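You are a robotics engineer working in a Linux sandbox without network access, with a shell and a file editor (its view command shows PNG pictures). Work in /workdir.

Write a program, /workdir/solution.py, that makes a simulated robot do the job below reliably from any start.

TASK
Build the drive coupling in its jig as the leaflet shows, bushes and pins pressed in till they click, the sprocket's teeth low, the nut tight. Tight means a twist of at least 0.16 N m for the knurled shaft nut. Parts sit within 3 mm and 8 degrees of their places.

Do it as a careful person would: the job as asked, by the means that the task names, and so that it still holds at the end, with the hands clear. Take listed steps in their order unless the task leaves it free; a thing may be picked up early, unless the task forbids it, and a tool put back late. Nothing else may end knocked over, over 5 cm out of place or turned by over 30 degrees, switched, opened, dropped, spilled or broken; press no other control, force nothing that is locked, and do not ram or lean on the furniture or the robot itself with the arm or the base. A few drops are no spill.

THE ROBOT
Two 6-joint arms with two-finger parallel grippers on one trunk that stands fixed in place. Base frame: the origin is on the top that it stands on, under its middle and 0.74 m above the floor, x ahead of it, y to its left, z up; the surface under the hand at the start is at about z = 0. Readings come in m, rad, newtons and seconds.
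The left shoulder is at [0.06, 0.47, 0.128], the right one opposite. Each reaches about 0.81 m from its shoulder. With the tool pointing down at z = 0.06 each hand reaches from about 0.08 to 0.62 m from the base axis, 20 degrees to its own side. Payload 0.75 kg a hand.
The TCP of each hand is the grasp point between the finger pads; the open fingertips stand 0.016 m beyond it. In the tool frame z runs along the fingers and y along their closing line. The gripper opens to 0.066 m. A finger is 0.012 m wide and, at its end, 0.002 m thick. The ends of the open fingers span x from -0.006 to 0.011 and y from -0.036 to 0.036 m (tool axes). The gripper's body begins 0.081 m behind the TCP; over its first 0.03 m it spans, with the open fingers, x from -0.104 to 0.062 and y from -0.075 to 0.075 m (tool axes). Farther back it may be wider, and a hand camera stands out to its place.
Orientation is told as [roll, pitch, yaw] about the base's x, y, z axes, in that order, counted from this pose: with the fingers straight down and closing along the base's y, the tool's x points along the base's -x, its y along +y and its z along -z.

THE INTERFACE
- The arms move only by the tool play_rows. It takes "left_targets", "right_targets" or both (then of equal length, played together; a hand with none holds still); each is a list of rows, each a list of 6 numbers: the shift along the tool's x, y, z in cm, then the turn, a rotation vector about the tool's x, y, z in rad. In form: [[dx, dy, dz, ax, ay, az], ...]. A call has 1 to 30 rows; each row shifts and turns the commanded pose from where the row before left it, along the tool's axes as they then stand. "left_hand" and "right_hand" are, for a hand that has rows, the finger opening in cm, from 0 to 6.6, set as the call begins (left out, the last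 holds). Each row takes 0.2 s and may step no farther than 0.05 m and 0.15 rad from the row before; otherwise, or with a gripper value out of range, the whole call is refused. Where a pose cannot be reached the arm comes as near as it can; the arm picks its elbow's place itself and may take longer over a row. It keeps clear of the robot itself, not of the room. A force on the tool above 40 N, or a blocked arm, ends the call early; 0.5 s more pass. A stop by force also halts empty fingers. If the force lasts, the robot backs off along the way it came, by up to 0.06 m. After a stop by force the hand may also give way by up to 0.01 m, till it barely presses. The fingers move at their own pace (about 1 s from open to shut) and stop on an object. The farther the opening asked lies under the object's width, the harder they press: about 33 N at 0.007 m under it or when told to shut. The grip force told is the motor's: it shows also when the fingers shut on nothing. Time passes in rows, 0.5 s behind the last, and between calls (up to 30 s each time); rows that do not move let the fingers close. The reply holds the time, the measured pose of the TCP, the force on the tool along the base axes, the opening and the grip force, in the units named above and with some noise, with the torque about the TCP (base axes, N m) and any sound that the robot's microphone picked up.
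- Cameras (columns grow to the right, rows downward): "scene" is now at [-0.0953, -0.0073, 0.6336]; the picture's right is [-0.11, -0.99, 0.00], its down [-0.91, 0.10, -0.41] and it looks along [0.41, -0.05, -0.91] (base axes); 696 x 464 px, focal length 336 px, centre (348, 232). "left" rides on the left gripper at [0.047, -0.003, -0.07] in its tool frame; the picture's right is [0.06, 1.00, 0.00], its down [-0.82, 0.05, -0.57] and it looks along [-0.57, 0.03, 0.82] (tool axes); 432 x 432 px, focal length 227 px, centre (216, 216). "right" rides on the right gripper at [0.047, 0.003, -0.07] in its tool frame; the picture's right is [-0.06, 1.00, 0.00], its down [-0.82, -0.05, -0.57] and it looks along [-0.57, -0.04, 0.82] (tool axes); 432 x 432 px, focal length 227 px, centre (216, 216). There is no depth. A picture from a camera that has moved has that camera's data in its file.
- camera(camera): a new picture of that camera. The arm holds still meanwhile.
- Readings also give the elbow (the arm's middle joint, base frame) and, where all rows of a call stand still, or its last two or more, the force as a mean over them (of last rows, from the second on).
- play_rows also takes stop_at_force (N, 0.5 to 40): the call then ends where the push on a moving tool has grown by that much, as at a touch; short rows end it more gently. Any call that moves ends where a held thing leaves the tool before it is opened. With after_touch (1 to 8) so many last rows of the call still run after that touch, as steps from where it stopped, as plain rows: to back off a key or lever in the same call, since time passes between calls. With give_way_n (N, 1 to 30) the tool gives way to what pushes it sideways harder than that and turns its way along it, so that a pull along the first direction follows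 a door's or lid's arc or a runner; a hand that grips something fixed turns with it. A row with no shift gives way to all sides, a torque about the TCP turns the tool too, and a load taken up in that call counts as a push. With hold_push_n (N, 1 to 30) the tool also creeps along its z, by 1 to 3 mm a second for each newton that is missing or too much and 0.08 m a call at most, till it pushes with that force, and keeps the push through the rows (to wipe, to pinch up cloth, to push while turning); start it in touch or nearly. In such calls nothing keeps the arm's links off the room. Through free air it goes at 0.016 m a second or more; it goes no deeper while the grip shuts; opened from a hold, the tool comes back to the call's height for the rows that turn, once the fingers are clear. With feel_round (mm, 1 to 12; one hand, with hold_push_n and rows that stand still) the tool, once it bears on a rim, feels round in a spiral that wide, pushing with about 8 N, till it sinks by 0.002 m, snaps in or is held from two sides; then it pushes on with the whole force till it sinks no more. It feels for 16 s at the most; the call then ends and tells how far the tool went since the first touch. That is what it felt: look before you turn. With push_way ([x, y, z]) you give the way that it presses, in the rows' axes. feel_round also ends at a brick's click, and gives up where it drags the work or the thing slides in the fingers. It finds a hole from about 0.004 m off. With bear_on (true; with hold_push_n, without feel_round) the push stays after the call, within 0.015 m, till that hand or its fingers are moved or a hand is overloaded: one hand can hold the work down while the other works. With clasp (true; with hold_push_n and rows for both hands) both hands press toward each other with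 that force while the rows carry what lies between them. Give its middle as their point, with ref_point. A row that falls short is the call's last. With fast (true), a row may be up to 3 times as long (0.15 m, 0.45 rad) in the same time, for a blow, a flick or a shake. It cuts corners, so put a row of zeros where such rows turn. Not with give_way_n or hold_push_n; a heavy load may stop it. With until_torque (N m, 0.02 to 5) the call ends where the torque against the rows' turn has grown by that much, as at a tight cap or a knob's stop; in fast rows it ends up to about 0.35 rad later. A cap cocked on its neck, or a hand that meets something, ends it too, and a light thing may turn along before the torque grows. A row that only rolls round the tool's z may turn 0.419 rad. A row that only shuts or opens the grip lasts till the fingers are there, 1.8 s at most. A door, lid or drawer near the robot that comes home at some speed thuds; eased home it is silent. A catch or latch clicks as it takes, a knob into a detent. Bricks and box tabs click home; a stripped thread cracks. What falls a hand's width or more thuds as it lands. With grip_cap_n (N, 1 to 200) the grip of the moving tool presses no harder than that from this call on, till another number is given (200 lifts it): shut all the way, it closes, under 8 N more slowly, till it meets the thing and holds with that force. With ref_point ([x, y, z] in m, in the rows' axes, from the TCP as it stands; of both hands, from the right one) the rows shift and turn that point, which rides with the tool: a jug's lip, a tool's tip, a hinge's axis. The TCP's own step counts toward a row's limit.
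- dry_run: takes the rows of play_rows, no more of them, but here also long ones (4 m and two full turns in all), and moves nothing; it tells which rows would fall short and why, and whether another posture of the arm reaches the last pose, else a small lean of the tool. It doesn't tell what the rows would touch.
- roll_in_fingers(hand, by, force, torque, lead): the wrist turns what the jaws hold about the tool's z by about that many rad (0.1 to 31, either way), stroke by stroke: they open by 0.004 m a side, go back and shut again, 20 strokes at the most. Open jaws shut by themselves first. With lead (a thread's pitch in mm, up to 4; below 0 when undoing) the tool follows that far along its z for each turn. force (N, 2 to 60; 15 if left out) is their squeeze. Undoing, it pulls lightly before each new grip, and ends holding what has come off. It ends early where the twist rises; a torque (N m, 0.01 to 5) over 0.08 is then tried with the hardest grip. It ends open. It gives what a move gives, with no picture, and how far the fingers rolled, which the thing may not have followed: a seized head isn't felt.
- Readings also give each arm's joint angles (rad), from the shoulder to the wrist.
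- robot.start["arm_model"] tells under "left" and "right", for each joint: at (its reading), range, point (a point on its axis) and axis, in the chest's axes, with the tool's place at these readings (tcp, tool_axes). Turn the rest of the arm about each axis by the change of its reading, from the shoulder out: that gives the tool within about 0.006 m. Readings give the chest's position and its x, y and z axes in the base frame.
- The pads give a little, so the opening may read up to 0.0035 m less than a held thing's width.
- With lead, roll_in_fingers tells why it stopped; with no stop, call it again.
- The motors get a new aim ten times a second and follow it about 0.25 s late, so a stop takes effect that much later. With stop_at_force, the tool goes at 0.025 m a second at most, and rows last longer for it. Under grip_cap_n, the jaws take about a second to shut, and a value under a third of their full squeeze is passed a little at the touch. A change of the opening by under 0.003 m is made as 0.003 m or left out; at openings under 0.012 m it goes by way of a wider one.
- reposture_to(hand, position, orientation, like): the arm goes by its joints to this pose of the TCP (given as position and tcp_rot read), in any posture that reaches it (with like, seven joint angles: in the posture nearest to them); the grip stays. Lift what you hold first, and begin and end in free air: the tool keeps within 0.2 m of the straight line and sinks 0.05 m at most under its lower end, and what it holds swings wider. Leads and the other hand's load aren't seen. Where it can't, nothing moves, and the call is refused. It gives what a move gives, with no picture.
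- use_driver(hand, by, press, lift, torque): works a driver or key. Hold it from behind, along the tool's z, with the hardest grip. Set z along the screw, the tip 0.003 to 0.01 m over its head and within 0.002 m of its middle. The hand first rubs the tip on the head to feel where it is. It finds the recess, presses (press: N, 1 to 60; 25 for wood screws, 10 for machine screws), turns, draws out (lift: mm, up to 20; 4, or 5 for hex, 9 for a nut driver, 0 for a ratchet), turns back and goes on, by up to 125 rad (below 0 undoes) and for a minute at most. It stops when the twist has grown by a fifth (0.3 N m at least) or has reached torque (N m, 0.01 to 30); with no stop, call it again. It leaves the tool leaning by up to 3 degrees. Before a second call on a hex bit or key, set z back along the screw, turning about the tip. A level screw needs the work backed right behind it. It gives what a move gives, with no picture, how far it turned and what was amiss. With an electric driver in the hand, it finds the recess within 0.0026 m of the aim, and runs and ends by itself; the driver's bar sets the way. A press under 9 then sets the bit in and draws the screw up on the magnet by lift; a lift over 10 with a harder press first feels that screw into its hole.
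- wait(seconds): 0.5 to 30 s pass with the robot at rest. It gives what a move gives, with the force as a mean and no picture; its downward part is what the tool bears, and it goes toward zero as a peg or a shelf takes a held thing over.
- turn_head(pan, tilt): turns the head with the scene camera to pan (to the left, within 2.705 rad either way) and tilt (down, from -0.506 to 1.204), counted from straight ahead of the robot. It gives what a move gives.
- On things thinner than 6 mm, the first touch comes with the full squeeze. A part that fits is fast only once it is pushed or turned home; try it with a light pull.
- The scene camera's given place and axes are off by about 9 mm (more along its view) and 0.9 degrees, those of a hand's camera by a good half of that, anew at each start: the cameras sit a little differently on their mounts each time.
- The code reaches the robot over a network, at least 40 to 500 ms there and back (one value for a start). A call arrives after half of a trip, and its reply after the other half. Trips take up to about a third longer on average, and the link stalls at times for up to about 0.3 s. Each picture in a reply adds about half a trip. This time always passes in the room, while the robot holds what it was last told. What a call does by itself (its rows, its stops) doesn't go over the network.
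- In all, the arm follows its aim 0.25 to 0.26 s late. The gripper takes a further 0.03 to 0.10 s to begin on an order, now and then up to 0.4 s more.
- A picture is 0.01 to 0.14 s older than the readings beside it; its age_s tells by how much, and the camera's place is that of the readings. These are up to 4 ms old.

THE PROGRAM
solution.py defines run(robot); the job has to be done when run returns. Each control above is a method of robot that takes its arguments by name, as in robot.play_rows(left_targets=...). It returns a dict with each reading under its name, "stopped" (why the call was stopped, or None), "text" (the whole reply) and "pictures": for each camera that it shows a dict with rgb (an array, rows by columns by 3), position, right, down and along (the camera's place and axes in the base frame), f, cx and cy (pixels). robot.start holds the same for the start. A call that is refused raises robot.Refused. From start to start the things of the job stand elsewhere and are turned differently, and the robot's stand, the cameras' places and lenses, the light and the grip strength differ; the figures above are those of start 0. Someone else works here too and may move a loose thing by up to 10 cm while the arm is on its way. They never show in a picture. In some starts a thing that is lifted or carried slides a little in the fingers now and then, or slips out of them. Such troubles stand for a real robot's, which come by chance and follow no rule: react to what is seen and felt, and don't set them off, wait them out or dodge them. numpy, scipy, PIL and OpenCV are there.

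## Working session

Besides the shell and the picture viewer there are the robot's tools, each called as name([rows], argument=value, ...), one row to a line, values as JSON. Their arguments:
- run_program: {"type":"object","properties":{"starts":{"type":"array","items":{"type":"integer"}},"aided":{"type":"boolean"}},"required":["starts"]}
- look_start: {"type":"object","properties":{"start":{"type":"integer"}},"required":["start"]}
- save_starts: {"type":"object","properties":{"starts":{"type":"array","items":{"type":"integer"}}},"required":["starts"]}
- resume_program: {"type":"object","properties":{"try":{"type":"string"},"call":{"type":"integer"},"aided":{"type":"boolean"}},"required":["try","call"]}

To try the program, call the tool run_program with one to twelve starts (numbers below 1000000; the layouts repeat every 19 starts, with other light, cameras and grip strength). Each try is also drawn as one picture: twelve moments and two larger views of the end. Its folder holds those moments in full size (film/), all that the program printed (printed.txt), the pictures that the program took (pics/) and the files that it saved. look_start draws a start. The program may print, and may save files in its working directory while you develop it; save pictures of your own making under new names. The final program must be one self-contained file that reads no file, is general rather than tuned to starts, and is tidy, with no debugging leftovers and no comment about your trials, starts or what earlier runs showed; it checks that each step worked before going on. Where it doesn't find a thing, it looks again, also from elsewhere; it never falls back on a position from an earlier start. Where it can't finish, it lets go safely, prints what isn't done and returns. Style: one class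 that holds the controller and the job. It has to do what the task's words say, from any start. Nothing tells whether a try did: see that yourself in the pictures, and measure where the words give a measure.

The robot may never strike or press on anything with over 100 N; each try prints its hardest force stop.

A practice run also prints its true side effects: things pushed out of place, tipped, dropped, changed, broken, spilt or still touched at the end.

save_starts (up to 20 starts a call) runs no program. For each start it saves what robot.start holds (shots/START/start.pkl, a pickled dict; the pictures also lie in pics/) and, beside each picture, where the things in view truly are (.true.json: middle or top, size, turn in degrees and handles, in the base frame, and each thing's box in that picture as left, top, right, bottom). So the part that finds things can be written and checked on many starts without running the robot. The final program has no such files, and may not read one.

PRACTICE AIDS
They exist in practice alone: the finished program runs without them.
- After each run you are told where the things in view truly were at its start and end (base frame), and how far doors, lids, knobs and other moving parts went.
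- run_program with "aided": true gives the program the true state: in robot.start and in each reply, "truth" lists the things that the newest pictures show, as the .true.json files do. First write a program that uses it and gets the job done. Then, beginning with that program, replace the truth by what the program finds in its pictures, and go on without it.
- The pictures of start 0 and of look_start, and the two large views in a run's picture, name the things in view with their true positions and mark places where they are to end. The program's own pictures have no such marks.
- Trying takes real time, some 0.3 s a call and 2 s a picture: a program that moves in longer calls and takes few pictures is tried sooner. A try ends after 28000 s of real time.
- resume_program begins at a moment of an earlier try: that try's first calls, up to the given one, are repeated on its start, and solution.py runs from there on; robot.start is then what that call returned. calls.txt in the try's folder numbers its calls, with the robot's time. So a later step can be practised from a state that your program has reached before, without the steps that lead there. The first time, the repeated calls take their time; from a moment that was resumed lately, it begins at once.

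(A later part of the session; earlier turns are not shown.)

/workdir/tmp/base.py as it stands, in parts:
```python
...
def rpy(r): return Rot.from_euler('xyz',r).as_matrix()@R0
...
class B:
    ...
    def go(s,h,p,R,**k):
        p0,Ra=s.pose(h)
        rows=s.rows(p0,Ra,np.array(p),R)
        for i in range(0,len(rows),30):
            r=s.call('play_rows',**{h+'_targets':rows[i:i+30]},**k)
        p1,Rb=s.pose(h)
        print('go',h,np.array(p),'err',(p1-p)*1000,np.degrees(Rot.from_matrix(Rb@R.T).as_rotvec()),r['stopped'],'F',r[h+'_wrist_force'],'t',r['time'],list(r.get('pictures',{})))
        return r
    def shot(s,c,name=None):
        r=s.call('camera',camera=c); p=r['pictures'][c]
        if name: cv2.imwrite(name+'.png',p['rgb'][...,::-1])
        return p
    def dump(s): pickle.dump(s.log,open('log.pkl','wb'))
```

run_program(starts=[0], aided=true)

```text
start 0: the program ran to its end; ended at 10 s after 12 calls; force stops 0; side effects: none; picture: runs/003_start0/film.png
truly, at the start (base frame, m): bronze thrust ring middle [0.465, 0.053, 0.005], turned -46.0 degrees; upper coupling hub middle [0.386, 0.205, 0.039], turned 179.0 degrees; ball bearing middle [0.175, 0.0, 0.006], turned 164.0 degrees; brass distance collar middle [0.106, -0.12, 0.007], turned -110.0 degrees; chain sprocket middle [0.265, -0.163, 0.008], turned 26.0 degrees; rubber bush middle [0.196, 0.239, 0.012], turned 93.0 degrees; drive pin middle [0.249, -0.271, 0.007], turned -180.0 degrees; rubber bush middle [0.211, 0.342, 0.012], turned 84.0 degrees; drive pin middle [0.401, -0.081, 0.007], turned 104.0 degrees; rubber bush middle [0.262, 0.311, 0.012], turned 134.0 degrees; drive pin middle [0.4, 0.062, 0.007], turned 35.0 degrees; rubber bush middle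 [0.201, 0.142, 0.012], turned 103.0 degrees; drive pin middle [0.315, -0.294, 0.007], turned -137.0 degrees; knurled shaft nut middle [0.309, -0.442, 0.008], turned -56.0 degrees; pin block middle [0.39, -0.24, 0.015], turned -90.0 degrees; lower coupling hub middle [0.31, 0.0, 0.043], turned -90.0 degrees
truly, at the end (base frame, m): bronze thrust ring middle [0.465, 0.053, 0.005], turned -46.0 degrees; upper coupling hub middle [0.386, 0.205, 0.039], turned 179.0 degrees; ball bearing middle [0.175, 0.0, 0.006], turned 164.0 degrees; brass distance collar middle [0.106, -0.12, 0.007], turned -110.0 degrees; chain sprocket middle [0.265, -0.163, 0.008], turned 26.0 degrees; rubber bush middle [0.196, 0.239, 0.012], turned 93.0 degrees; drive pin middle [0.249, -0.271, 0.007], turned -180.0 degrees; rubber bush middle [0.211, 0.342, 0.012], turned 84.0 degrees; drive pin middle [0.401, -0.081, 0.007], turned 104.0 degrees; rubber bush middle [0.262, 0.311, 0.012], turned 134.0 degrees; drive pin middle [0.4, 0.062, 0.007], turned 35.0 degrees; rubber bush middle [0.201, 0.142, 0.012], turned 103.0 degrees; drive pin middle [0.315, -0.294, 0.007], turned -137.0 degrees; knurled shaft nut middle [0.309, -0.442, 0.008], turned -56.0 degrees; leaflet middle [0.61, 0.017, 0.133], turned -91.0 degrees; lower coupling hub middle [0.31, 0.0, 0.043], turned -90.0 degrees
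7], 'yaw': -137.0, 'tilt': 84, 'foot_top_z': [-0.005, 0.02]}, {'name': 'knurled shaft nut', 'centre': [0.309, -0.442, 0.008], 'size': [0.029, 0.029, 0.016], 'yaw': -56.0, 'tilt': 0, 'foot_top_z': [0.0, 0.016]}, {'name': 'pin block', 'centre': [0.39, -0.24, 0.015], 'size': [0.2, 0.044, 0.03], 'yaw': -90.0, 'tilt': 0, 'foot_top_z': [0.0, 0.03]}, {'name': 'lower coupling hub', 'centre': [0.31, 0.0, 0.043], 'size': [0.11, 0.11, 0.065], 'yaw': -90.0, 'tilt': 0, 'foot_top_z': [0.01, 0.075]}]
go right [ 0.2  -0.3   0.25] err [1.5 1.4 0.1] [-0.0002 -0.2292 -0.1146] None F [4.0, 3.5, 3.8] t 1.6 []
time: 1.6
left_position: [0.2753, 0.0903, 0.2712]
left_tcp_rot: [0.021, 0.009, -0.005]
left_wrist_force: [0.3, 0.7, -0.5]
left_wrist_torque: [-0.05, 0.07, -0.06]
left_gripper_width: 0.066
left_grasp_force: 0.0
left_joint angles: [1.056, 0.319, 0.0, 0.993, -0.002, 1.852, 1.051]
left_elbow: [0.134, 0.3391, 0.3941]
right_position: [0.2015, -0.2986, 0.2501]
right_tcp_rot: [0.0, -0.004, -0.002]
right_wrist_force: [4.0, 3.5, 3.8]
right_wrist_torque: [0.13, -0.03, 0.08]
right_gripper_width: 0.066
right_grasp_force: 0.2
right_joint angles: [0.881, -0.45, 0.0, 1.936, -0.002, 1.655, 0.883]
right_elbow: [0.011, -0.5289, 0.4241]
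right joints allow a turn about the tool's z of: [2.094, -3.84]
chest position: [0.0001, -0.0001, 0.1279]
chest axes: [[1.0, 0.0, 0.0], [0.0, 1.0, 0.0], [0.0, 0.0, 1.0]]
head pan, tilt: [-0.112, 1.145]
dict_keys(['stopped', 'text', 'time', 'left_position', 'left_tcp_rot', 'left_wrist_force', 'left_wrist_torque', 'left_gripper_width', 'left_grasp_force', 'left_joint angles', 'left_elbow', 'right_position', 'right_tcp_rot', 'right_wrist_force', 'right_wrist_torque', 'right_gripper_width', 'right_grasp_force', 'right_joint angles', 'right_elbow', "right joints allow a turn about the tool's z of", 'chest position', 'chest axes', 'head pan, tilt', 'truth', 'pictures'])
go left [0.36 0.05 0.16] err [-1.  -0.1  4.7] [-0.429   0.5715  0.112 ] None F [2.2, -2.2, 3.8] t 3.4 []
taken dict_keys(['stopped', 'text', 'taken', 'truth', 'pictures'])
go left [0.56 0.15 0.2 ] err [-2.2  0.  -3.8] [0.1422 0.4011 0.0966] None F [-11.7, 9.4, -4.1] t 5.9 []
go left [ 0.56 -0.03  0.2 ] err [ 1.1 98.1 -6.4] [ 0.1897  0.1715 -0.1001] None F [3.9, -4.2, 0.5] t 7.5 []
go left [ 0.533 -0.03   0.11 ] err [22.6 87.5 72. ] [ 0.5708  0.3982 -0.1867] None F [-5.3, 6.5, -0.1] t 8.4 []
go left [0.533 0.15  0.11 ] err [-0.6 -2.  -5.7] [ 0.0962  0.4581 -0.2794] None F [10.0, -8.8, 0.1] t 10.2 []
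```

```bash
cd /workdir; ls -R runs/003_start0 | head -60; cat runs/003_start0/calls.txt | cut -c1-300; head -c 700 runs/003_start0/printed.txt; python3 -c "
import cv2,numpy as np
ims=[cv2.resize(cv2.imread(f'runs/003_start0/L{i}.png')[::-1,::-1],None,fx=1.7,fy=1.7,interpolation=cv2.INTER_CUBIC) for i in (0,1,2,4)]
cv2.imwrite('tmp/a.png',np.vstack([np.hstack(ims[:2]),np.hstack(ims[2:])]))"
```

```text
runs/003_start0:
L0.png
L1.png
L2.png
L3.png
L4.png
calls.txt
film
film.png
log.pkl
pics
printed.txt
solution.py

runs/003_start0/film:
00_0s.png
01_0s.png
02_0s.png
03_6s.png
04_6s.png
05_6s.png
06_6s.png
07_6s.png
08_6s.png
09_10s.png
10_10s.png
11_10s.png

runs/003_start0/pics:
000_left.json
000_left.png
000_right.json
000_right.png
000_scene.json
000_scene.png
003_left.json
003_left.png
004_left.json
004_left.png
007_left.json
007_left.png
009_left.json
009_left.png
011_left.json
011_left.png
013_left.json
013_left.png
1 1.6 s play_rows
2 3.4 s play_rows
3 3.5 s camera
4 3.6 s camera
5 5.9 s play_rows
6 6.0 s camera
7 7.5 s play_rows
8 7.6 s camera
9 8.4 s play_rows
10 8.5 s camera
11 10.2 s play_rows
12 10.3 s camera
/workdir/runs/003_start0 ['.link', 'solution.py', 'printed.txt', 'pics'] ['Refused', '__class__', '__delattr__', '__dict__', '__dir__', '__doc__', '__eq__', '__firstlineno__', '__format__', '__ge__', '__getattr__', '__getattribute__', '__getstate__', '__gt__', '__hash__', '__init__', '__init_subclass__', '__le__', '__lt__', '__module__', '__ne__', '__new__', '__reduce__', '__reduce_ex__', '__repr__', '__setattr__', '__sizeof__', '__static_attributes__', '__str__', '__subclasshook__', '__weakref__', '_answer', '_n', 'start']
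[{'name': 'bronze thrust ring', 'centre': [0.465, 0.053, 0.005], 'size': [0.044, 0.044, 0.009], 'yaw': -46.0, 'tilt': 0, 'foot_top_z': [0.0, 0.009]}, {'name': 'upper coup
```

View /workdir/tmp/a.png

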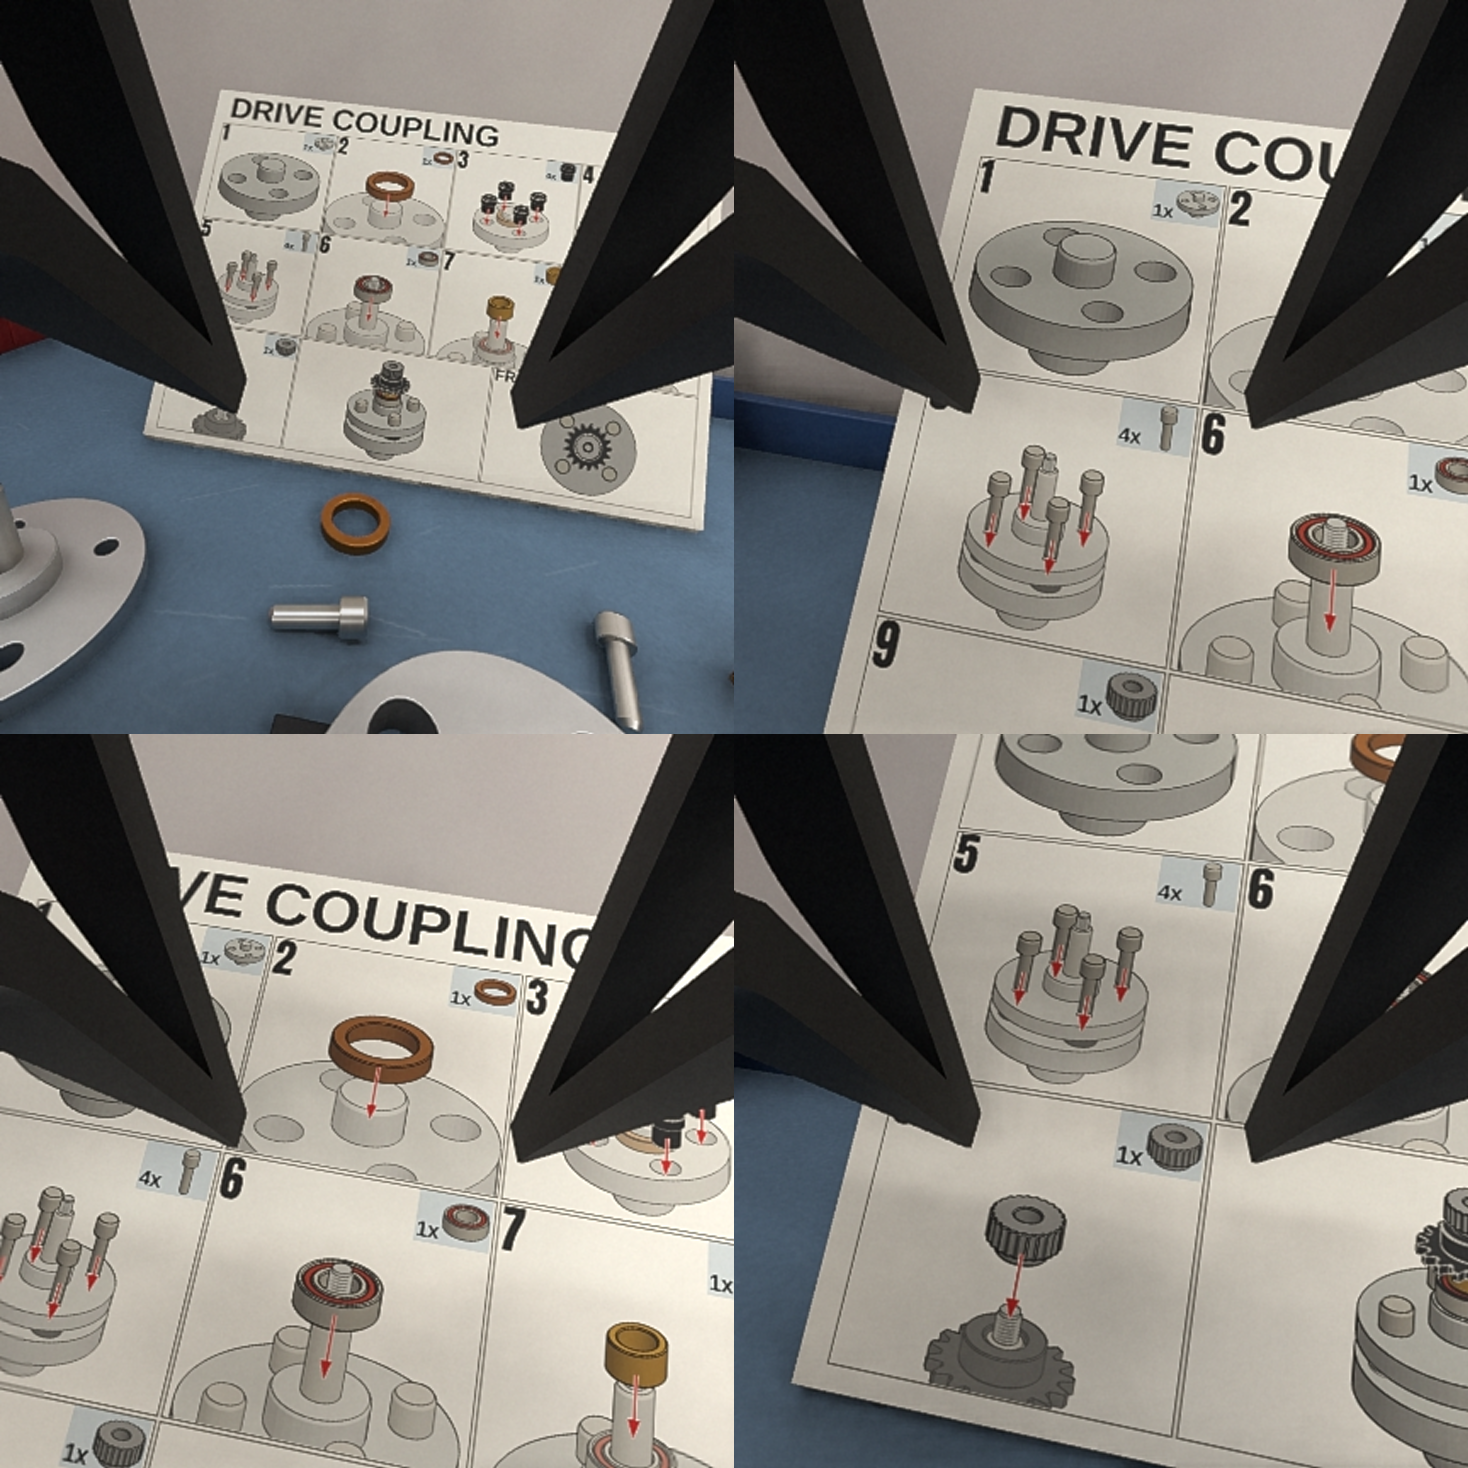

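```bash
cd /workdir; python3 -c "
import pickle
L=pickle.load(open('runs/003_start0/log.pkl','rb'))
for i in (4,6,8):
    print(L[i][1]['left_targets'][0], len(L[i][1]['left_targets'])); print('\n'.join(l for l in L[i][2]['text'].split('\n') if not l.startswith(('right','chest','head'))))
"
```

```text
[-2.3404595504523105, 1.2429062896123872, 1.024898737894891, -0.0006345402707911592, -0.0012467219412727988, 0.0007302508925985823] 8
time: 5.9
left_position: [0.5578, 0.15, 0.1962]
left_tcp_rot: [0.003, -0.593, 0.0]
left_wrist_force: [-11.7, 9.4, -4.1]
left_wrist_torque: [-0.05, -0.1, 0.08]
left_gripper_width: 0.066
left_grasp_force: 0.0
left_joint angles: [0.693, 0.525, 0.0, 1.033, -0.407, 1.141, 0.78]
left_elbow: [0.215, 0.3409, 0.3579]
left joints allow a turn about the tool's z of: [3.84, -2.269]
[-0.05640034819007874, -2.5713346396355337, -0.0351676494974142, 0.0004285696785694745, -0.000999999249998658, -1.4999999999981753e-06] 7
time: 7.5
left_position: [0.5611, 0.0681, 0.1936]
left_tcp_rot: [0.004, -0.597, -0.004]
left_wrist_force: [3.9, -4.2, 0.5]
left_wrist_torque: [0.03, 0.18, -0.02]
left_gripper_width: 0.066
left_grasp_force: 0.1
left_joint angles: [0.803, 0.941, 0.0, 0.284, -0.419, 1.485, 0.744]
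left_elbow: [0.253, 0.2699, 0.257]
left hand out of reach, approached as far as the arm can: row 4 (row 4: the arm is stretched; short by 0.023 m and 0.0 rad)
left joints allow a turn about the tool's z of: [3.665, -2.269]
[1.3982324043284438, -1.968501634484556, 1.0633999522839592, 0.0003492754347273749, -0.0005986760591354149, -0.0006621441874258293] 5
time: 8.4
left_position: [0.5556, 0.0575, 0.182]
left_tcp_rot: [0.012, -0.593, -0.01]
left_wrist_force: [-5.3, 6.5, -0.1]
left_wrist_torque: [-0.05, 0.0, -0.09]
left_gripper_width: 0.066
left_grasp_force: 0.1
left_joint angles: [0.824, 0.972, 0.0, 0.258, -0.428, 1.492, 0.757]
left_elbow: [0.251, 0.264, 0.2481]
left hand out of reach, approached as far as the arm can: row 1 (row 1: the arm is stretched; short by 0.009 m and 0.0 rad)
left joints allow a turn about the tool's z of: [3.84, -2.269]
```

```bash
cd /workdir; cat tmp/base.py > solution.py; cat >> solution.py <<'E'
def run(robot):
    b=B(robot)
    b.go('right',[0.2,-0.3,0.25],rpy([0,0,0]))
    b.go('left',[0.25,0.35,0.25],rpy([0,0,0]))
    for i,(x,y,z) in enumerate([(0.58,-0.08,0.21),(0.56,-0.09,0.14),(0.55,-0.0,0.075)]):
        b.go('right',[0.5,y,z+0.02],rpy([0,-0.9,0.3]))
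        b.go('right',[x,y,z],rpy([0,-0.9,0.3]))
        b.shot('right',f'R{i}')
    b.go('right',[0.4,-0.2,0.2],rpy([0,0,0]))
    for n,p in dict(spr=(0.265,-0.163,0.04),pin=(0.249,-0.271,0.04),nut=(0.309,-0.442,0.04),col=(0.106,-0.12,0.04),blk=(0.39,-0.24,0.06)).items():
        b.go('right',[p[0],p[1],0.1],rpy([0,0,0]))
        b.go('right',[p[0]-0.01,p[1],p[2]-0.01],rpy([0,0,0]))
        b.shot('right',n)
        b.go('right',[p[0],p[1],0.1],rpy([0,0,0]))
    b.go('right',[0.2,-0.3,0.25],rpy([0,0,0]))
    for n,p in dict(bush=(0.201,0.142,0.04),brg=(0.175,0.0,0.04),low=(0.31,0,0.11),up=(0.386,0.205,0.11)).items():
        b.go('left',[p[0],p[1],0.15],rpy([0,0,0]))
        b.go('left',[p[0]-0.02,p[1],p[2]-0.01],rpy([0,0,0]))
        b.shot('left',n)
        b.go('left',[p[0],p[1],0.15],rpy([0,0,0]))
    b.go('left',[0.30,0.205,0.15],rpy([0,-0.7,0]))
    b.go('left',[0.335,0.205,0.085],rpy([0,-0.7,0]))
    b.shot('left','up2')
    b.go('left',[0.16,0.142,0.15],rpy([0,-0.7,0]))
    b.go('left',[0.175,0.142,0.04],rpy([0,-0.7,0]))
    b.shot('left','bush2')
    b.dump()
E
```

```text
(no output)
```

run_program(starts=[0])

```text
start 0: the program ran to its end; ended at 68 s after 55 calls; force stops 0; side effects: none; picture: runs/004_start0/film.png
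truly, at the start (base frame, m): bronze thrust ring middle [0.465, 0.053, 0.005], turned -46.0 degrees; upper coupling hub middle [0.386, 0.205, 0.039], turned 179.0 degrees; ball bearing middle [0.175, 0.0, 0.006], turned 164.0 degrees; brass distance collar middle [0.106, -0.12, 0.007], turned -110.0 degrees; chain sprocket middle [0.265, -0.163, 0.008], turned 26.0 degrees; rubber bush middle [0.196, 0.239, 0.012], turned 93.0 degrees; drive pin middle [0.249, -0.271, 0.007], turned -180.0 degrees; rubber bush middle [0.211, 0.342, 0.012], turned 84.0 degrees; drive pin middle [0.401, -0.081, 0.007], turned 104.0 degrees; rubber bush middle [0.262, 0.311, 0.012], turned 134.0 degrees; drive pin middle [0.4, 0.062, 0.007], turned 35.0 degrees; rubber bush middle [0.201, 0.142, 0.012], turned 103.0 degrees; drive pin middle [0.315, -0.294, 0.007], turned -137.0 degrees; knurled shaft nut middle [0.309, -0.442, 0.008], turned -56.0 degrees; pin block middle [0.39, -0.24, 0.015], turned -90.0 degrees; lower coupling hub middle [0.31, 0.0, 0.043], turned -90.0 degrees
truly, at the end (base frame, m): bronze thrust ring middle [0.465, 0.053, 0.005], turned -46.0 degrees; upper coupling hub middle [0.386, 0.205, 0.039], turned 179.0 degrees; ball bearing middle [0.175, 0.0, 0.006], turned 164.0 degrees; brass distance collar middle [0.106, -0.12, 0.007], turned -110.0 degrees; chain sprocket middle [0.265, -0.163, 0.008], turned 26.0 degrees; rubber bush middle [0.196, 0.239, 0.012], turned 93.0 degrees; drive pin middle [0.249, -0.271, 0.007], turned -180.0 degrees; rubber bush middle [0.211, 0.342, 0.012], turned 84.0 degrees; drive pin middle [0.401, -0.081, 0.007], turned 104.0 degrees; rubber bush middle [0.262, 0.311, 0.012], turned 134.0 degrees; drive pin middle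 [0.4, 0.062, 0.007], turned 35.0 degrees; rubber bush middle [0.201, 0.142, 0.012], turned 103.0 degrees; drive pin middle [0.315, -0.294, 0.007], turned -137.0 degrees; knurled shaft nut middle [0.309, -0.442, 0.008], turned -56.0 degrees; lower coupling hub middle [0.31, 0.0, 0.043], turned -90.0 degrees; pin block middle [0.39, -0.24, 0.015], turned -90.0 degrees
 err [ 4.4 -4.2 -0.4] [-0.9177 -1.0304 -0.1228] None F [0.8, -7.1, -1.5] t 32.8 []
go right [ 0.096 -0.12   0.03 ] err [1.3 6.  4.2] [ 0.6881 -0.4     0.1743] None F [0.1, 1.3, 3.1] t 34.0 []
go right [ 0.106 -0.12   0.1  ] err [ -2.6  -5.  -10.9] [-1.4899  0.2277  0.1176] None F [0.1, 0.0, -3.9] t 35.4 []
go right [ 0.39 -0.24  0.1 ] err [-4.5 -0.4  2.9] [ 1.0918  0.9129 -0.4098] None F [-7.9, -4.3, -1.8] t 38.2 []
go right [ 0.38 -0.24  0.05] err [5.8 2.5 4.6] [ 0.5161 -0.4006  0.1164] None F [-0.5, -0.2, 3.6] t 39.2 []
go right [ 0.39 -0.24  0.1 ] err [ -5.8  -0.7 -13.7] [-0.9181  1.4314  0.126 ] None F [-0.1, -0.2, -4.3] t 40.3 []
go right [ 0.2  -0.3   0.25] err [ 2.3 -1.1 -0.5] [ 0.1138 -0.8023 -0.1138] None F [1.3, 1.5, -3.4] t 42.7 []
go left [0.201 0.142 0.15 ] err [ 1.1  5.8 -2.9] [ 0.5157 -0.0013 -0.2865] None F [-2.5, 7.2, -2.7] t 44.9 []
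go left [0.181 0.142 0.03 ] err [ 4.4 -6.1  7.1] [-0.573  -0.6302 -0.0032] None F [1.0, -1.6, 3.2] t 46.3 []
go left [0.201 0.142 0.15 ] err [ -4.6   3.9 -13. ] [ 0.9745  0.5147 -0.119 ] None F [-1.4, 0.0, -4.6] t 47.9 []
go left [0.175 0.    0.15 ] err [ 4.7 -0.5  8.4] [-0.1149 -0.2864 -0.1149] None F [-2.5, 12.6, -3.8] t 49.5 []
go left [0.155 0.    0.03 ] err [ 1.1 -6.9  6. ] [-0.9163 -0.402   0.1114] None F [0.7, -1.6, 2.4] t 51.1 []
go left [0.175 0.    0.15 ] err [ -3.6   4.5 -18.1] [2.1189 0.5198 0.2196] None F [-0.9, -0.5, -3.9] t 52.6 []
go left [0.31 0.   0.15] err [ 1.2  1.5 11.9] [-0.9167 -0.0041  0.5157] None F [-7.7, 15.1, -5.5] t 54.2 []
go left [0.29 0.   0.1 ] err [ 2.4 -2.  -8.4] [ 0.0028  0.6302 -0.5157] None F [7.9, -15.4, -0.2] t 55.5 []
go left [0.31 0.   0.15] err [-6.3 -0.1  5.3] [-0.1145 -0.1147  0.1145] None F [-7.1, 11.7, -4.2] t 56.8 []
go left [0.386 0.205 0.15 ] err [ 5.1 -3.1 -2.9] [-0.5159  0.1711  0.1727] None F [9.1, -7.5, 1.9] t 59.0 []
go left [0.366 0.205 0.1  ] err [0.5 1.5 2.2] [-0.1714  0.1154 -0.5155] None F [9.2, -6.6, -0.4] t 60.0 []
go left [0.386 0.205 0.15 ] err [-6.  -0.2 -4.9] [0.0566 0.3439 0.229 ] None F [-3.4, 3.5, -3.9] t 61.2 []
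go left [0.3   0.205 0.15 ] err [ 4.  -1.8  4.1] [-0.0841 -0.6879  0.4413] None F [4.1, -7.8, 0.3] t 63.0 []
go left [0.335 0.205 0.085] err [ 0.4 -0.2  8.4] [-1.0028 -0.5744 -0.6821] None F [1.2, -3.1, 4.0] t 64.2 []
go left [0.16  0.142 0.15 ] err [ 1.1  4.3 -8.2] [ 1.2153 -0.6972  0.1242] None F [1.6, 7.5, -0.9] t 66.3 []
go left [0.175 0.142 0.04 ] err [-3.9 -8.1  5.9] [-0.8375  0.396  -0.0109] None F [-0.6, -2.7, 3.6] t 67.7 []
```

```bash
cd /workdir; cat > tmp/grid.py <<'E'
import sys,cv2,numpy as np
def grid(ims,cols,out='/workdir/tmp/a.png'):
    ims=list(ims)
    H=max(i.shape[0] for i in ims);W=max(i.shape[1] for i in ims)
    ims=[cv2.copyMakeBorder(i,0,H-i.shape[0],0,W-i.shape[1],cv2.BORDER_CONSTANT) for i in ims]
    while len(ims)%cols: ims.append(np.zeros_like(ims[0]))
    cv2.imwrite(out,np.vstack([np.hstack(ims[i:i+cols]) for i in range(0,len(ims),cols)]))
def up(i,k): return cv2.resize(i,None,fx=k,fy=k,interpolation=cv2.INTER_CUBIC)
def gam(i,g=0.6): return (255*(i/255.)**g).astype(np.uint8)
E
python3 -c "
import sys; sys.path.insert(0,'tmp')
from grid import *
d='runs/004_start0/'
grid([up(cv2.imread(d+n+'.png')[::-1,::-1],1.2) for n in ['R0','R1','R2']],3)
grid([gam(cv2.imread(d+n+'.png')[::-1,::-1],0.75) for n in 'spr pin nut col blk bush brg low up up2 bush2'.split()],4,'tmp/b.png')
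"
```

```text
(no output)
```

View /workdir/tmp/a.png

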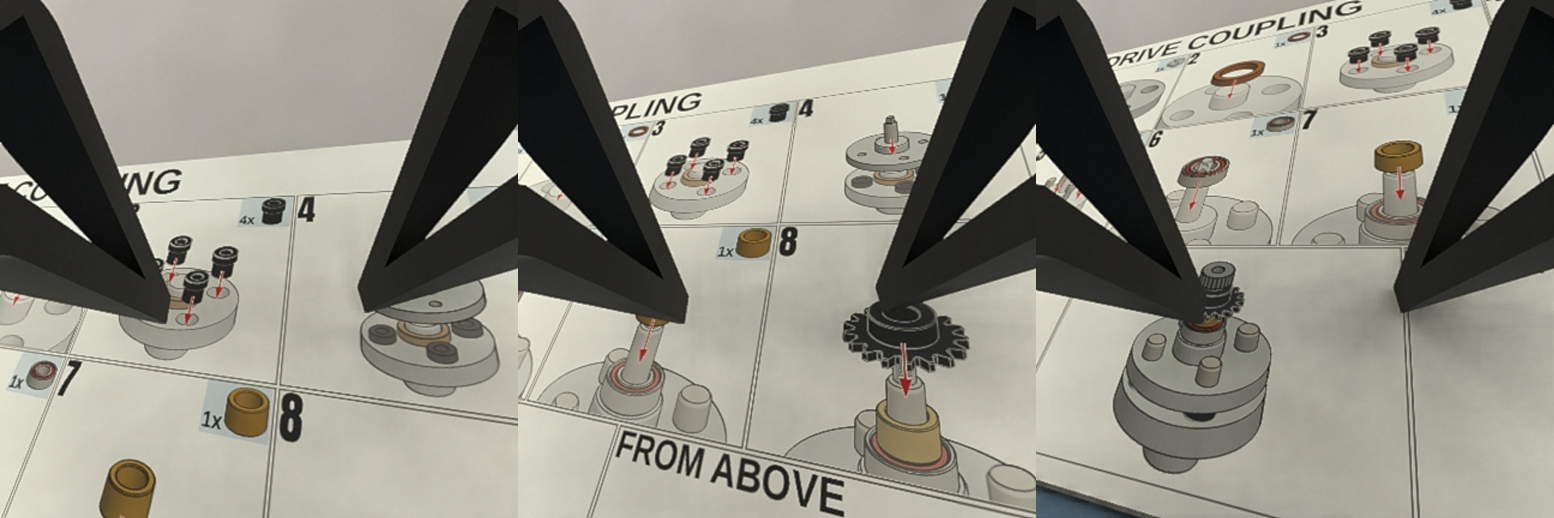

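View /workdir/tmp/b.png

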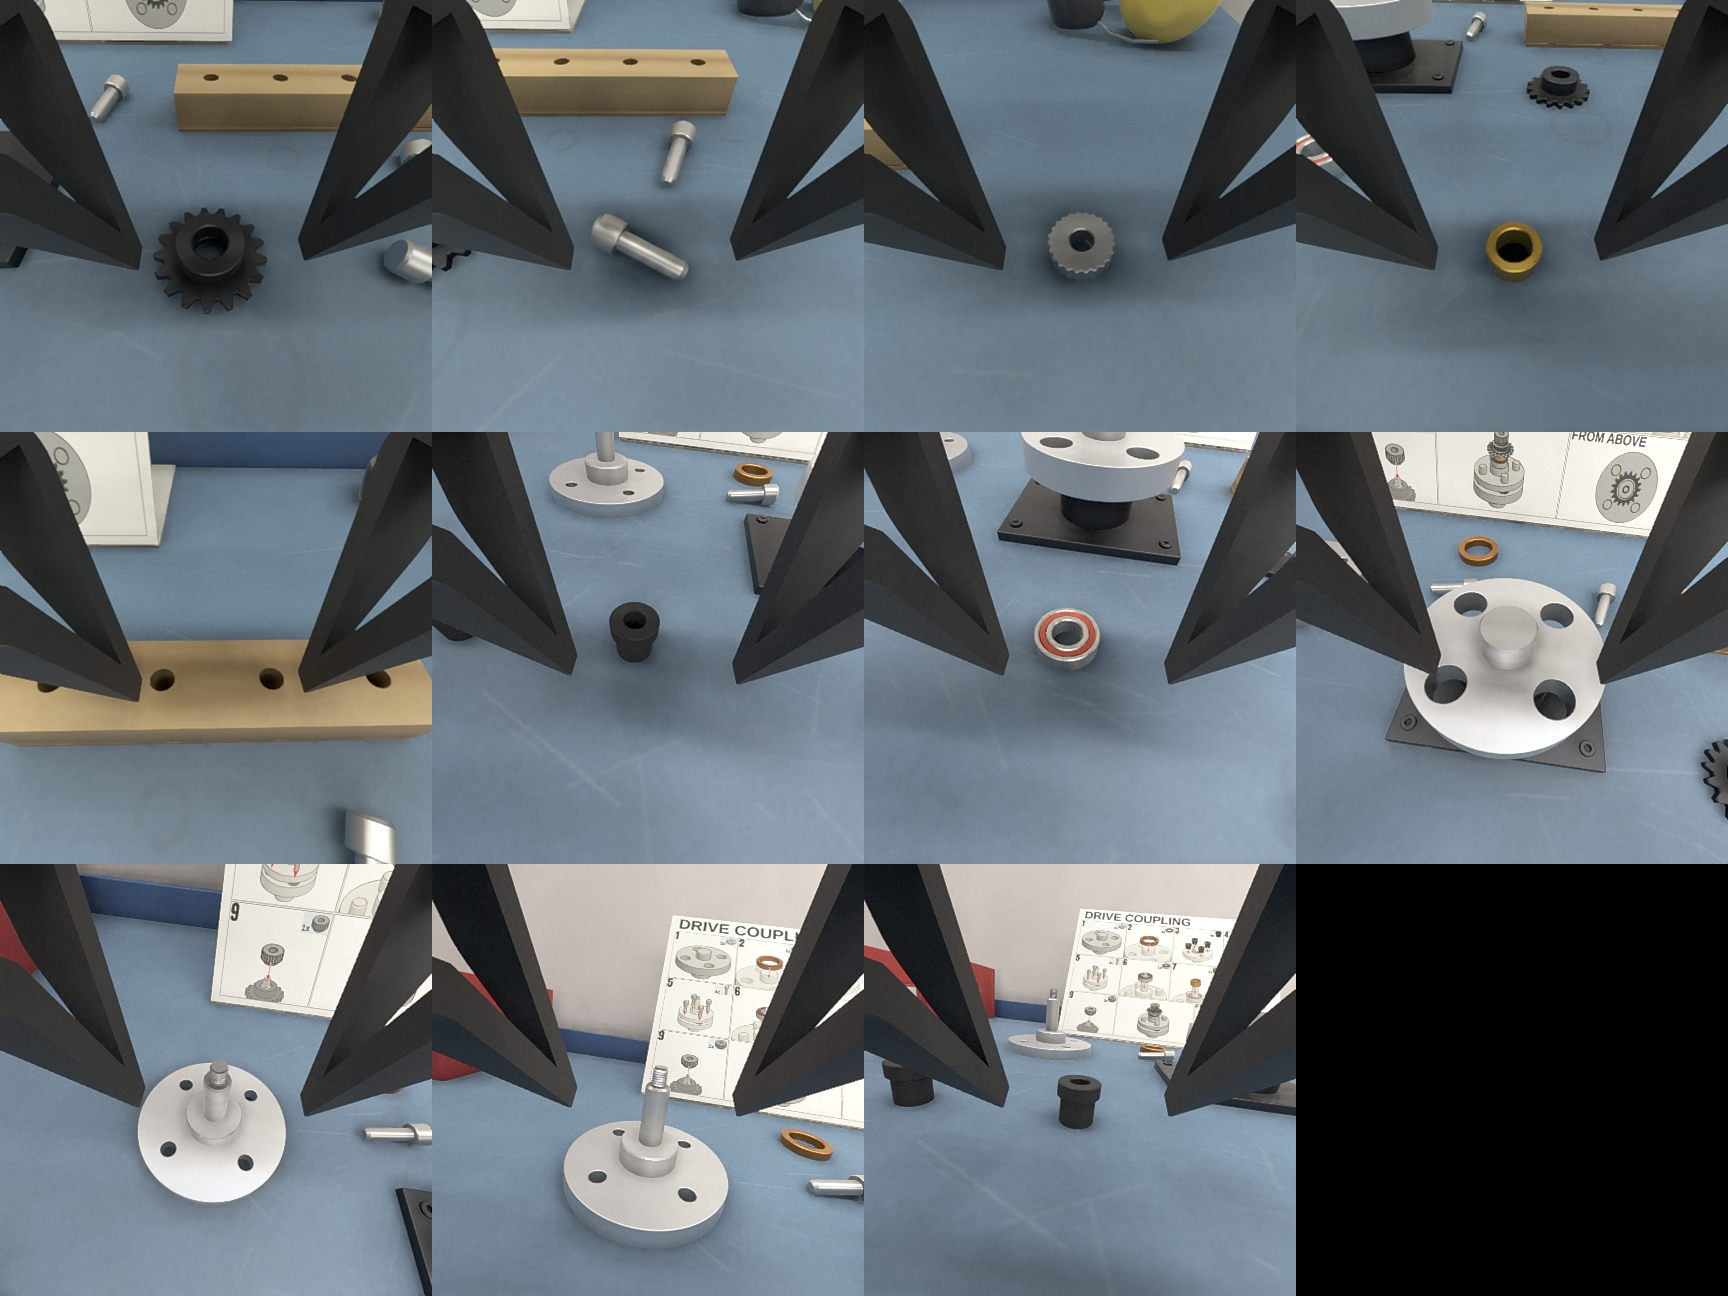

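```bash
cd /workdir; cat > tmp/base.py <<'E'
import numpy as np, cv2, os, json, pickle, time
from scipy.spatial.transform import Rotation as Rot
R0=np.diag([-1.,1.,-1.])
def rpy(r): return Rot.from_euler('xyz',r).as_matrix()@R0
def torpy(R): return [float(v) for v in Rot.from_matrix(R@R0).as_euler('xyz')]
np.set_printoptions(precision=4,suppress=True,linewidth=200)
class B:
    def __init__(s,robot):
        s.r=robot; s.last=robot.start; s.log=[]
        s.cmd={h:s.pose(h) for h in ('left','right')}
    def pose(s,h): return np.array(s.last[h+'_position']),rpy(s.last[h+'_tcp_rot'])
    def call(s,name,**k):
        r=getattr(s.r,name)(**k)
        if 'left_position' in r: s.last=r
        s.log.append((name,k,r,dict(s.cmd)))
        return r
    def rows(s,p0,Ra,p1,Rb,step=0.03,turn=0.12):
        rv=Rot.from_matrix(Ra.T@Rb).as_rotvec()
        n=int(max(1,np.ceil(np.linalg.norm(p1-p0)/step),np.ceil(np.linalg.norm(rv)/turn)))
        out=[];R=Ra
        for i in range(n):
            out.append([*(100*R.T@(p1-p0)/n),*(rv/n)]);R=R@Rot.from_rotvec(rv/n).as_matrix()
        return [[float(v) for v in r] for r in out]
    def rep(s,h,tag):
        r=s.last;p,R=s.cmd[h];p1,Rb=s.pose(h)
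        print(tag,h,np.array(p),'err',np.round((p1-p)*1000,1),np.round(np.degrees(Rot.from_matrix(Rb@R.T).as_rotvec()),2),r['stopped'],'F',r[h+'_wrist_force'],'w',r[h+'_gripper_width'],'t',r['time'],[l for l in r['text'].split('\n') if ':' not in l or not l.split(':')[0] in r])
    def go(s,h,p,R,step=0.03,**k):
        p0,Ra=s.cmd[h]
        rows=s.rows(p0,Ra,np.array(p),R,step)
        s.cmd[h]=(np.array(p),R)
        for i in range(0,len(rows),30):
            r=s.call('play_rows',**{h+'_targets':rows[i:i+30]},**k)
        s.rep(h,'go')
        return r
    def jump(s,h,p,R,**k):
        old=s.cmd[h]; s.cmd[h]=(np.array(p),R)
        try: r=s.call('reposture_to',hand=h,position=[float(v) for v in p],orientation=torpy(R),**k)
        except s.r.Refused as e:
            print('refused',e); s.cmd[h]=old; return None
        s.rep(h,'jump'); return r
    def shot(s,c,name=None):
        r=s.call('camera',camera=c); p=r['pictures'][c]
        s.log[-1]+=(s.last,name)
        return p
    def dump(s): pickle.dump(s.log,open('log.pkl','wb'))
E
cat tmp/base.py > solution.py; cat >> solution.py <<'E'
def run(robot):
    b=B(robot); t0=time.time()
    r=b.call('dry_run',left_targets=[[0,0,0,0,0,0]]); print(r)
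    r=b.call('dry_run',left_targets=[[-50,0,0,0,0,0]]); print(r['text'])
    b.jump('right',[0.2,-0.35,0.25],rpy([0,0,0]))
    b.jump('left',[0.25,0.3,0.25],rpy([0,0,0]))
    print(b.last['text'])
    h='left'
    for k in range(3):
        b.call('wait',seconds=1.0); b.rep(h,'wait')
    p=np.array([0.25,0.2,0.15]); R=rpy([0,0,0])
    b.go(h,p,R)
    for k in range(2):
        b.call('wait',seconds=2.0); b.rep(h,'wait')
    for ax in range(3):
        for sg in (1,-1):
            for k in range(8):
                p=p+np.eye(3)[ax]*sg*0.002
                b.go(h,p,R)
    print('real',time.time()-t0)
    rng=np.random.default_rng(0)
    hub=np.array([0.31,0,0.057])
    for h,sg in (('left',-1),('right',1)):
        for i in range(24):
            yaw=sg*0.9+rng.uniform(-1.9,1.9)
            R=Rot.from_euler('z',yaw).as_matrix()@rpy([rng.uniform(-.15,.15),rng.uniform(-.3,.3),0])
            d=rng.uniform(0.13,0.2)
            cam=hub-d*R@np.array([-0.40,0,0.92])
            p=cam-R@np.array([0.047,0,-0.07])
            p[2]=max(p[2],0.11)
            b.go(h,p,R)
            b.shot(h)
        b.jump(h,[0.2,-sg*0.35,0.25],rpy([0,0,0]))
    print('real',time.time()-t0)
    b.dump()
E
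```

```text
(no output)
```

run_program(starts=[0])

```text
start 0: the program ran to its end; ended at 169 s after 156 calls; force stops 0; side effects: none; picture: runs/005_start0/film.png
truly, at the start (base frame, m): bronze thrust ring middle [0.465, 0.053, 0.005], turned -46.0 degrees; upper coupling hub middle [0.386, 0.205, 0.039], turned 179.0 degrees; ball bearing middle [0.175, 0.0, 0.006], turned 164.0 degrees; brass distance collar middle [0.106, -0.12, 0.007], turned -110.0 degrees; chain sprocket middle [0.265, -0.163, 0.008], turned 26.0 degrees; rubber bush middle [0.196, 0.239, 0.012], turned 93.0 degrees; drive pin middle [0.249, -0.271, 0.007], turned -180.0 degrees; rubber bush middle [0.211, 0.342, 0.012], turned 84.0 degrees; drive pin middle [0.401, -0.081, 0.007], turned 104.0 degrees; rubber bush middle [0.262, 0.311, 0.012], turned 134.0 degrees; drive pin middle [0.4, 0.062, 0.007], turned 35.0 degrees; rubber bush middle [0.201, 0.142, 0.012], turned 103.0 degrees; drive pin middle [0.315, -0.294, 0.007], turned -137.0 degrees; knurled shaft nut middle [0.309, -0.442, 0.008], turned -56.0 degrees; pin block middle [0.39, -0.24, 0.015], turned -90.0 degrees; lower coupling hub middle [0.31, 0.0, 0.043], turned -90.0 degrees
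truly, at the end (base frame, m): bronze thrust ring middle [0.465, 0.053, 0.005], turned -46.0 degrees; upper coupling hub middle [0.386, 0.205, 0.039], turned 179.0 degrees; ball bearing middle [0.175, 0.0, 0.006], turned 164.0 degrees; brass distance collar middle [0.106, -0.12, 0.007], turned -110.0 degrees; chain sprocket middle [0.265, -0.163, 0.008], turned 26.0 degrees; rubber bush middle [0.196, 0.239, 0.012], turned 93.0 degrees; drive pin middle [0.249, -0.271, 0.007], turned -180.0 degrees; rubber bush middle [0.211, 0.342, 0.012], turned 84.0 degrees; drive pin middle [0.401, -0.081, 0.007], turned 104.0 degrees; rubber bush middle [0.262, 0.311, 0.012], turned 134.0 degrees; drive pin middle [0.4, 0.062, 0.007], turned 35.0 degrees; rubber bush middle [0.201, 0.142, 0.012], turned 103.0 degrees; drive pin middle [0.315, -0.294, 0.007], turned -137.0 degrees; knurled shaft nut middle [0.309, -0.442, 0.008], turned -56.0 degrees; pin block middle [0.39, -0.24, 0.015], turned -90.0 degrees; lower coupling hub middle [0.31, 0.0, 0.043], turned -94.0 degrees
0.3026 -0.0034  0.1107] err [ -1.3  -5.1 -20.1] [-1.01  1.37 -6.84] None F [7.0, 14.0, -0.7] w 0.066 t 121.5 []
go right [0.313  0.0028 0.1452] err [ -6.   -7.9 -21.3] [ 1.33 -1.32 31.33] None F [-4.3, -6.5, -0.1] w 0.066 t 125.1 []
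go right [0.3138 0.0049 0.1218] err [ -7.1  -6.4 -33.4] [ 0.55 -0.63 31.56] None F [9.9, 20.4, 0.8] w 0.066 t 126.5 []
go right [0.2988 0.0128 0.1431] err [ -5.9 -17.8 -32. ] [ 0.66 -0.57 30.94] None F [8.7, 15.3, 1.4] w 0.066 t 128.3 []
go right [ 0.3238 -0.0221  0.1305] err [  3.8  -0.8 -21.6] [ 1.17 -1.44 30.65] None F [-8.7, -11.1, -2.4] w 0.066 t 133.4 []
go right [0.3097 0.0059 0.1317] err [ -6.7 -12.2 -22.1] [ 1.43 -1.01 31.14] None F [-5.1, -12.7, -1.8] w 0.066 t 135.0 []
go right [0.313  0.0022 0.1165] err [ -5.5  -8.5 -20.5] [ 1.15 -1.34 31.67] None F [-6.4, -14.3, -1.6] w 0.066 t 137.6 []
go right [ 0.2699 -0.039   0.1474] err [ 22.4 -24.6 -29.6] [ 0.93 -0.94 31.45] None F [5.4, 9.3, 0.3] w 0.066 t 139.8 []
go right [ 0.2841 -0.0255  0.1222] err [ 13.9 -23.2 -23. ] [ 1.1 -1.2 30.4] None F [-4.2, -8.1, -0.2] w 0.066 t 141.0 []
go right [0.2787 0.0207 0.1475] err [ -8.5 -31.6 -22.3] [ 1.02 -1.51 30.94] None F [-4.2, -10.1, -1.6] w 0.066 t 143.9 []
go right [ 0.3026 -0.0024  0.1103] err [-14.6  -9.8 -14.4] [-14.84  -2.13 102.11] None F [4.1, 12.0, -0.1] w 0.066 t 147.7 []
go right [ 0.2791 -0.0122  0.1692] err [ 10.8  -0.9 -72.6] [  15.58    4.04 -132.92] None F [5.5, 11.7, -0.9] w 0.066 t 148.6 []
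go right [ 0.3203 -0.0425  0.157 ] err [-74.8  22.8 -81. ] [  15.78    3.82 -134.11] None F [4.0, 11.0, -1.3] w 0.066 t 152.0 []
go right [ 0.3407 -0.0306  0.1671] err [-105.   -12.   -84.7] [  16.27    3.9  -133.46] None F [2.1, 9.7, -1.9] w 0.066 t 153.6 []
go right [0.3041 0.0087 0.1621] err [-17.  -52.5 -75.2] [  16.1     2.2  -126.14] None F [4.6, 9.2, -1.1] w 0.066 t 157.9 []
go right [ 0.3234 -0.0011  0.1573] err [-55.4 -52.5 -79.7] [  15.71    2.27 -126.92] None F [2.1, 5.1, -2.3] w 0.066 t 160.8 []
go right [ 0.3323 -0.0374  0.1423] err [-88.6  -0.3 -71. ] [  17.69    3.4  -127.7 ] None F [-1.8, -9.6, 5.3] w 0.0657 t 163.2 []
go right [ 0.3047 -0.0383  0.1626] err [-55.   19.5 -73.2] [  16.85    1.98 -126.31] None F [-3.9, -10.2, 0.1] w 0.066 t 164.9 []
go right [ 0.2971 -0.0322  0.1355] err [-42.   24.1 -61.7] [  16.67    3.41 -125.48] None F [-5.6, -8.8, 6.8] w 0.0655 t 166.7 []
jump right [ 0.2  -0.35  0.25] err [ 0.9  1.4 -2.4] [-0.57  0.17  0.  ] None F [2.5, 4.1, 3.8] w 0.066 t 168.9 []
real 194.42092323303223
```

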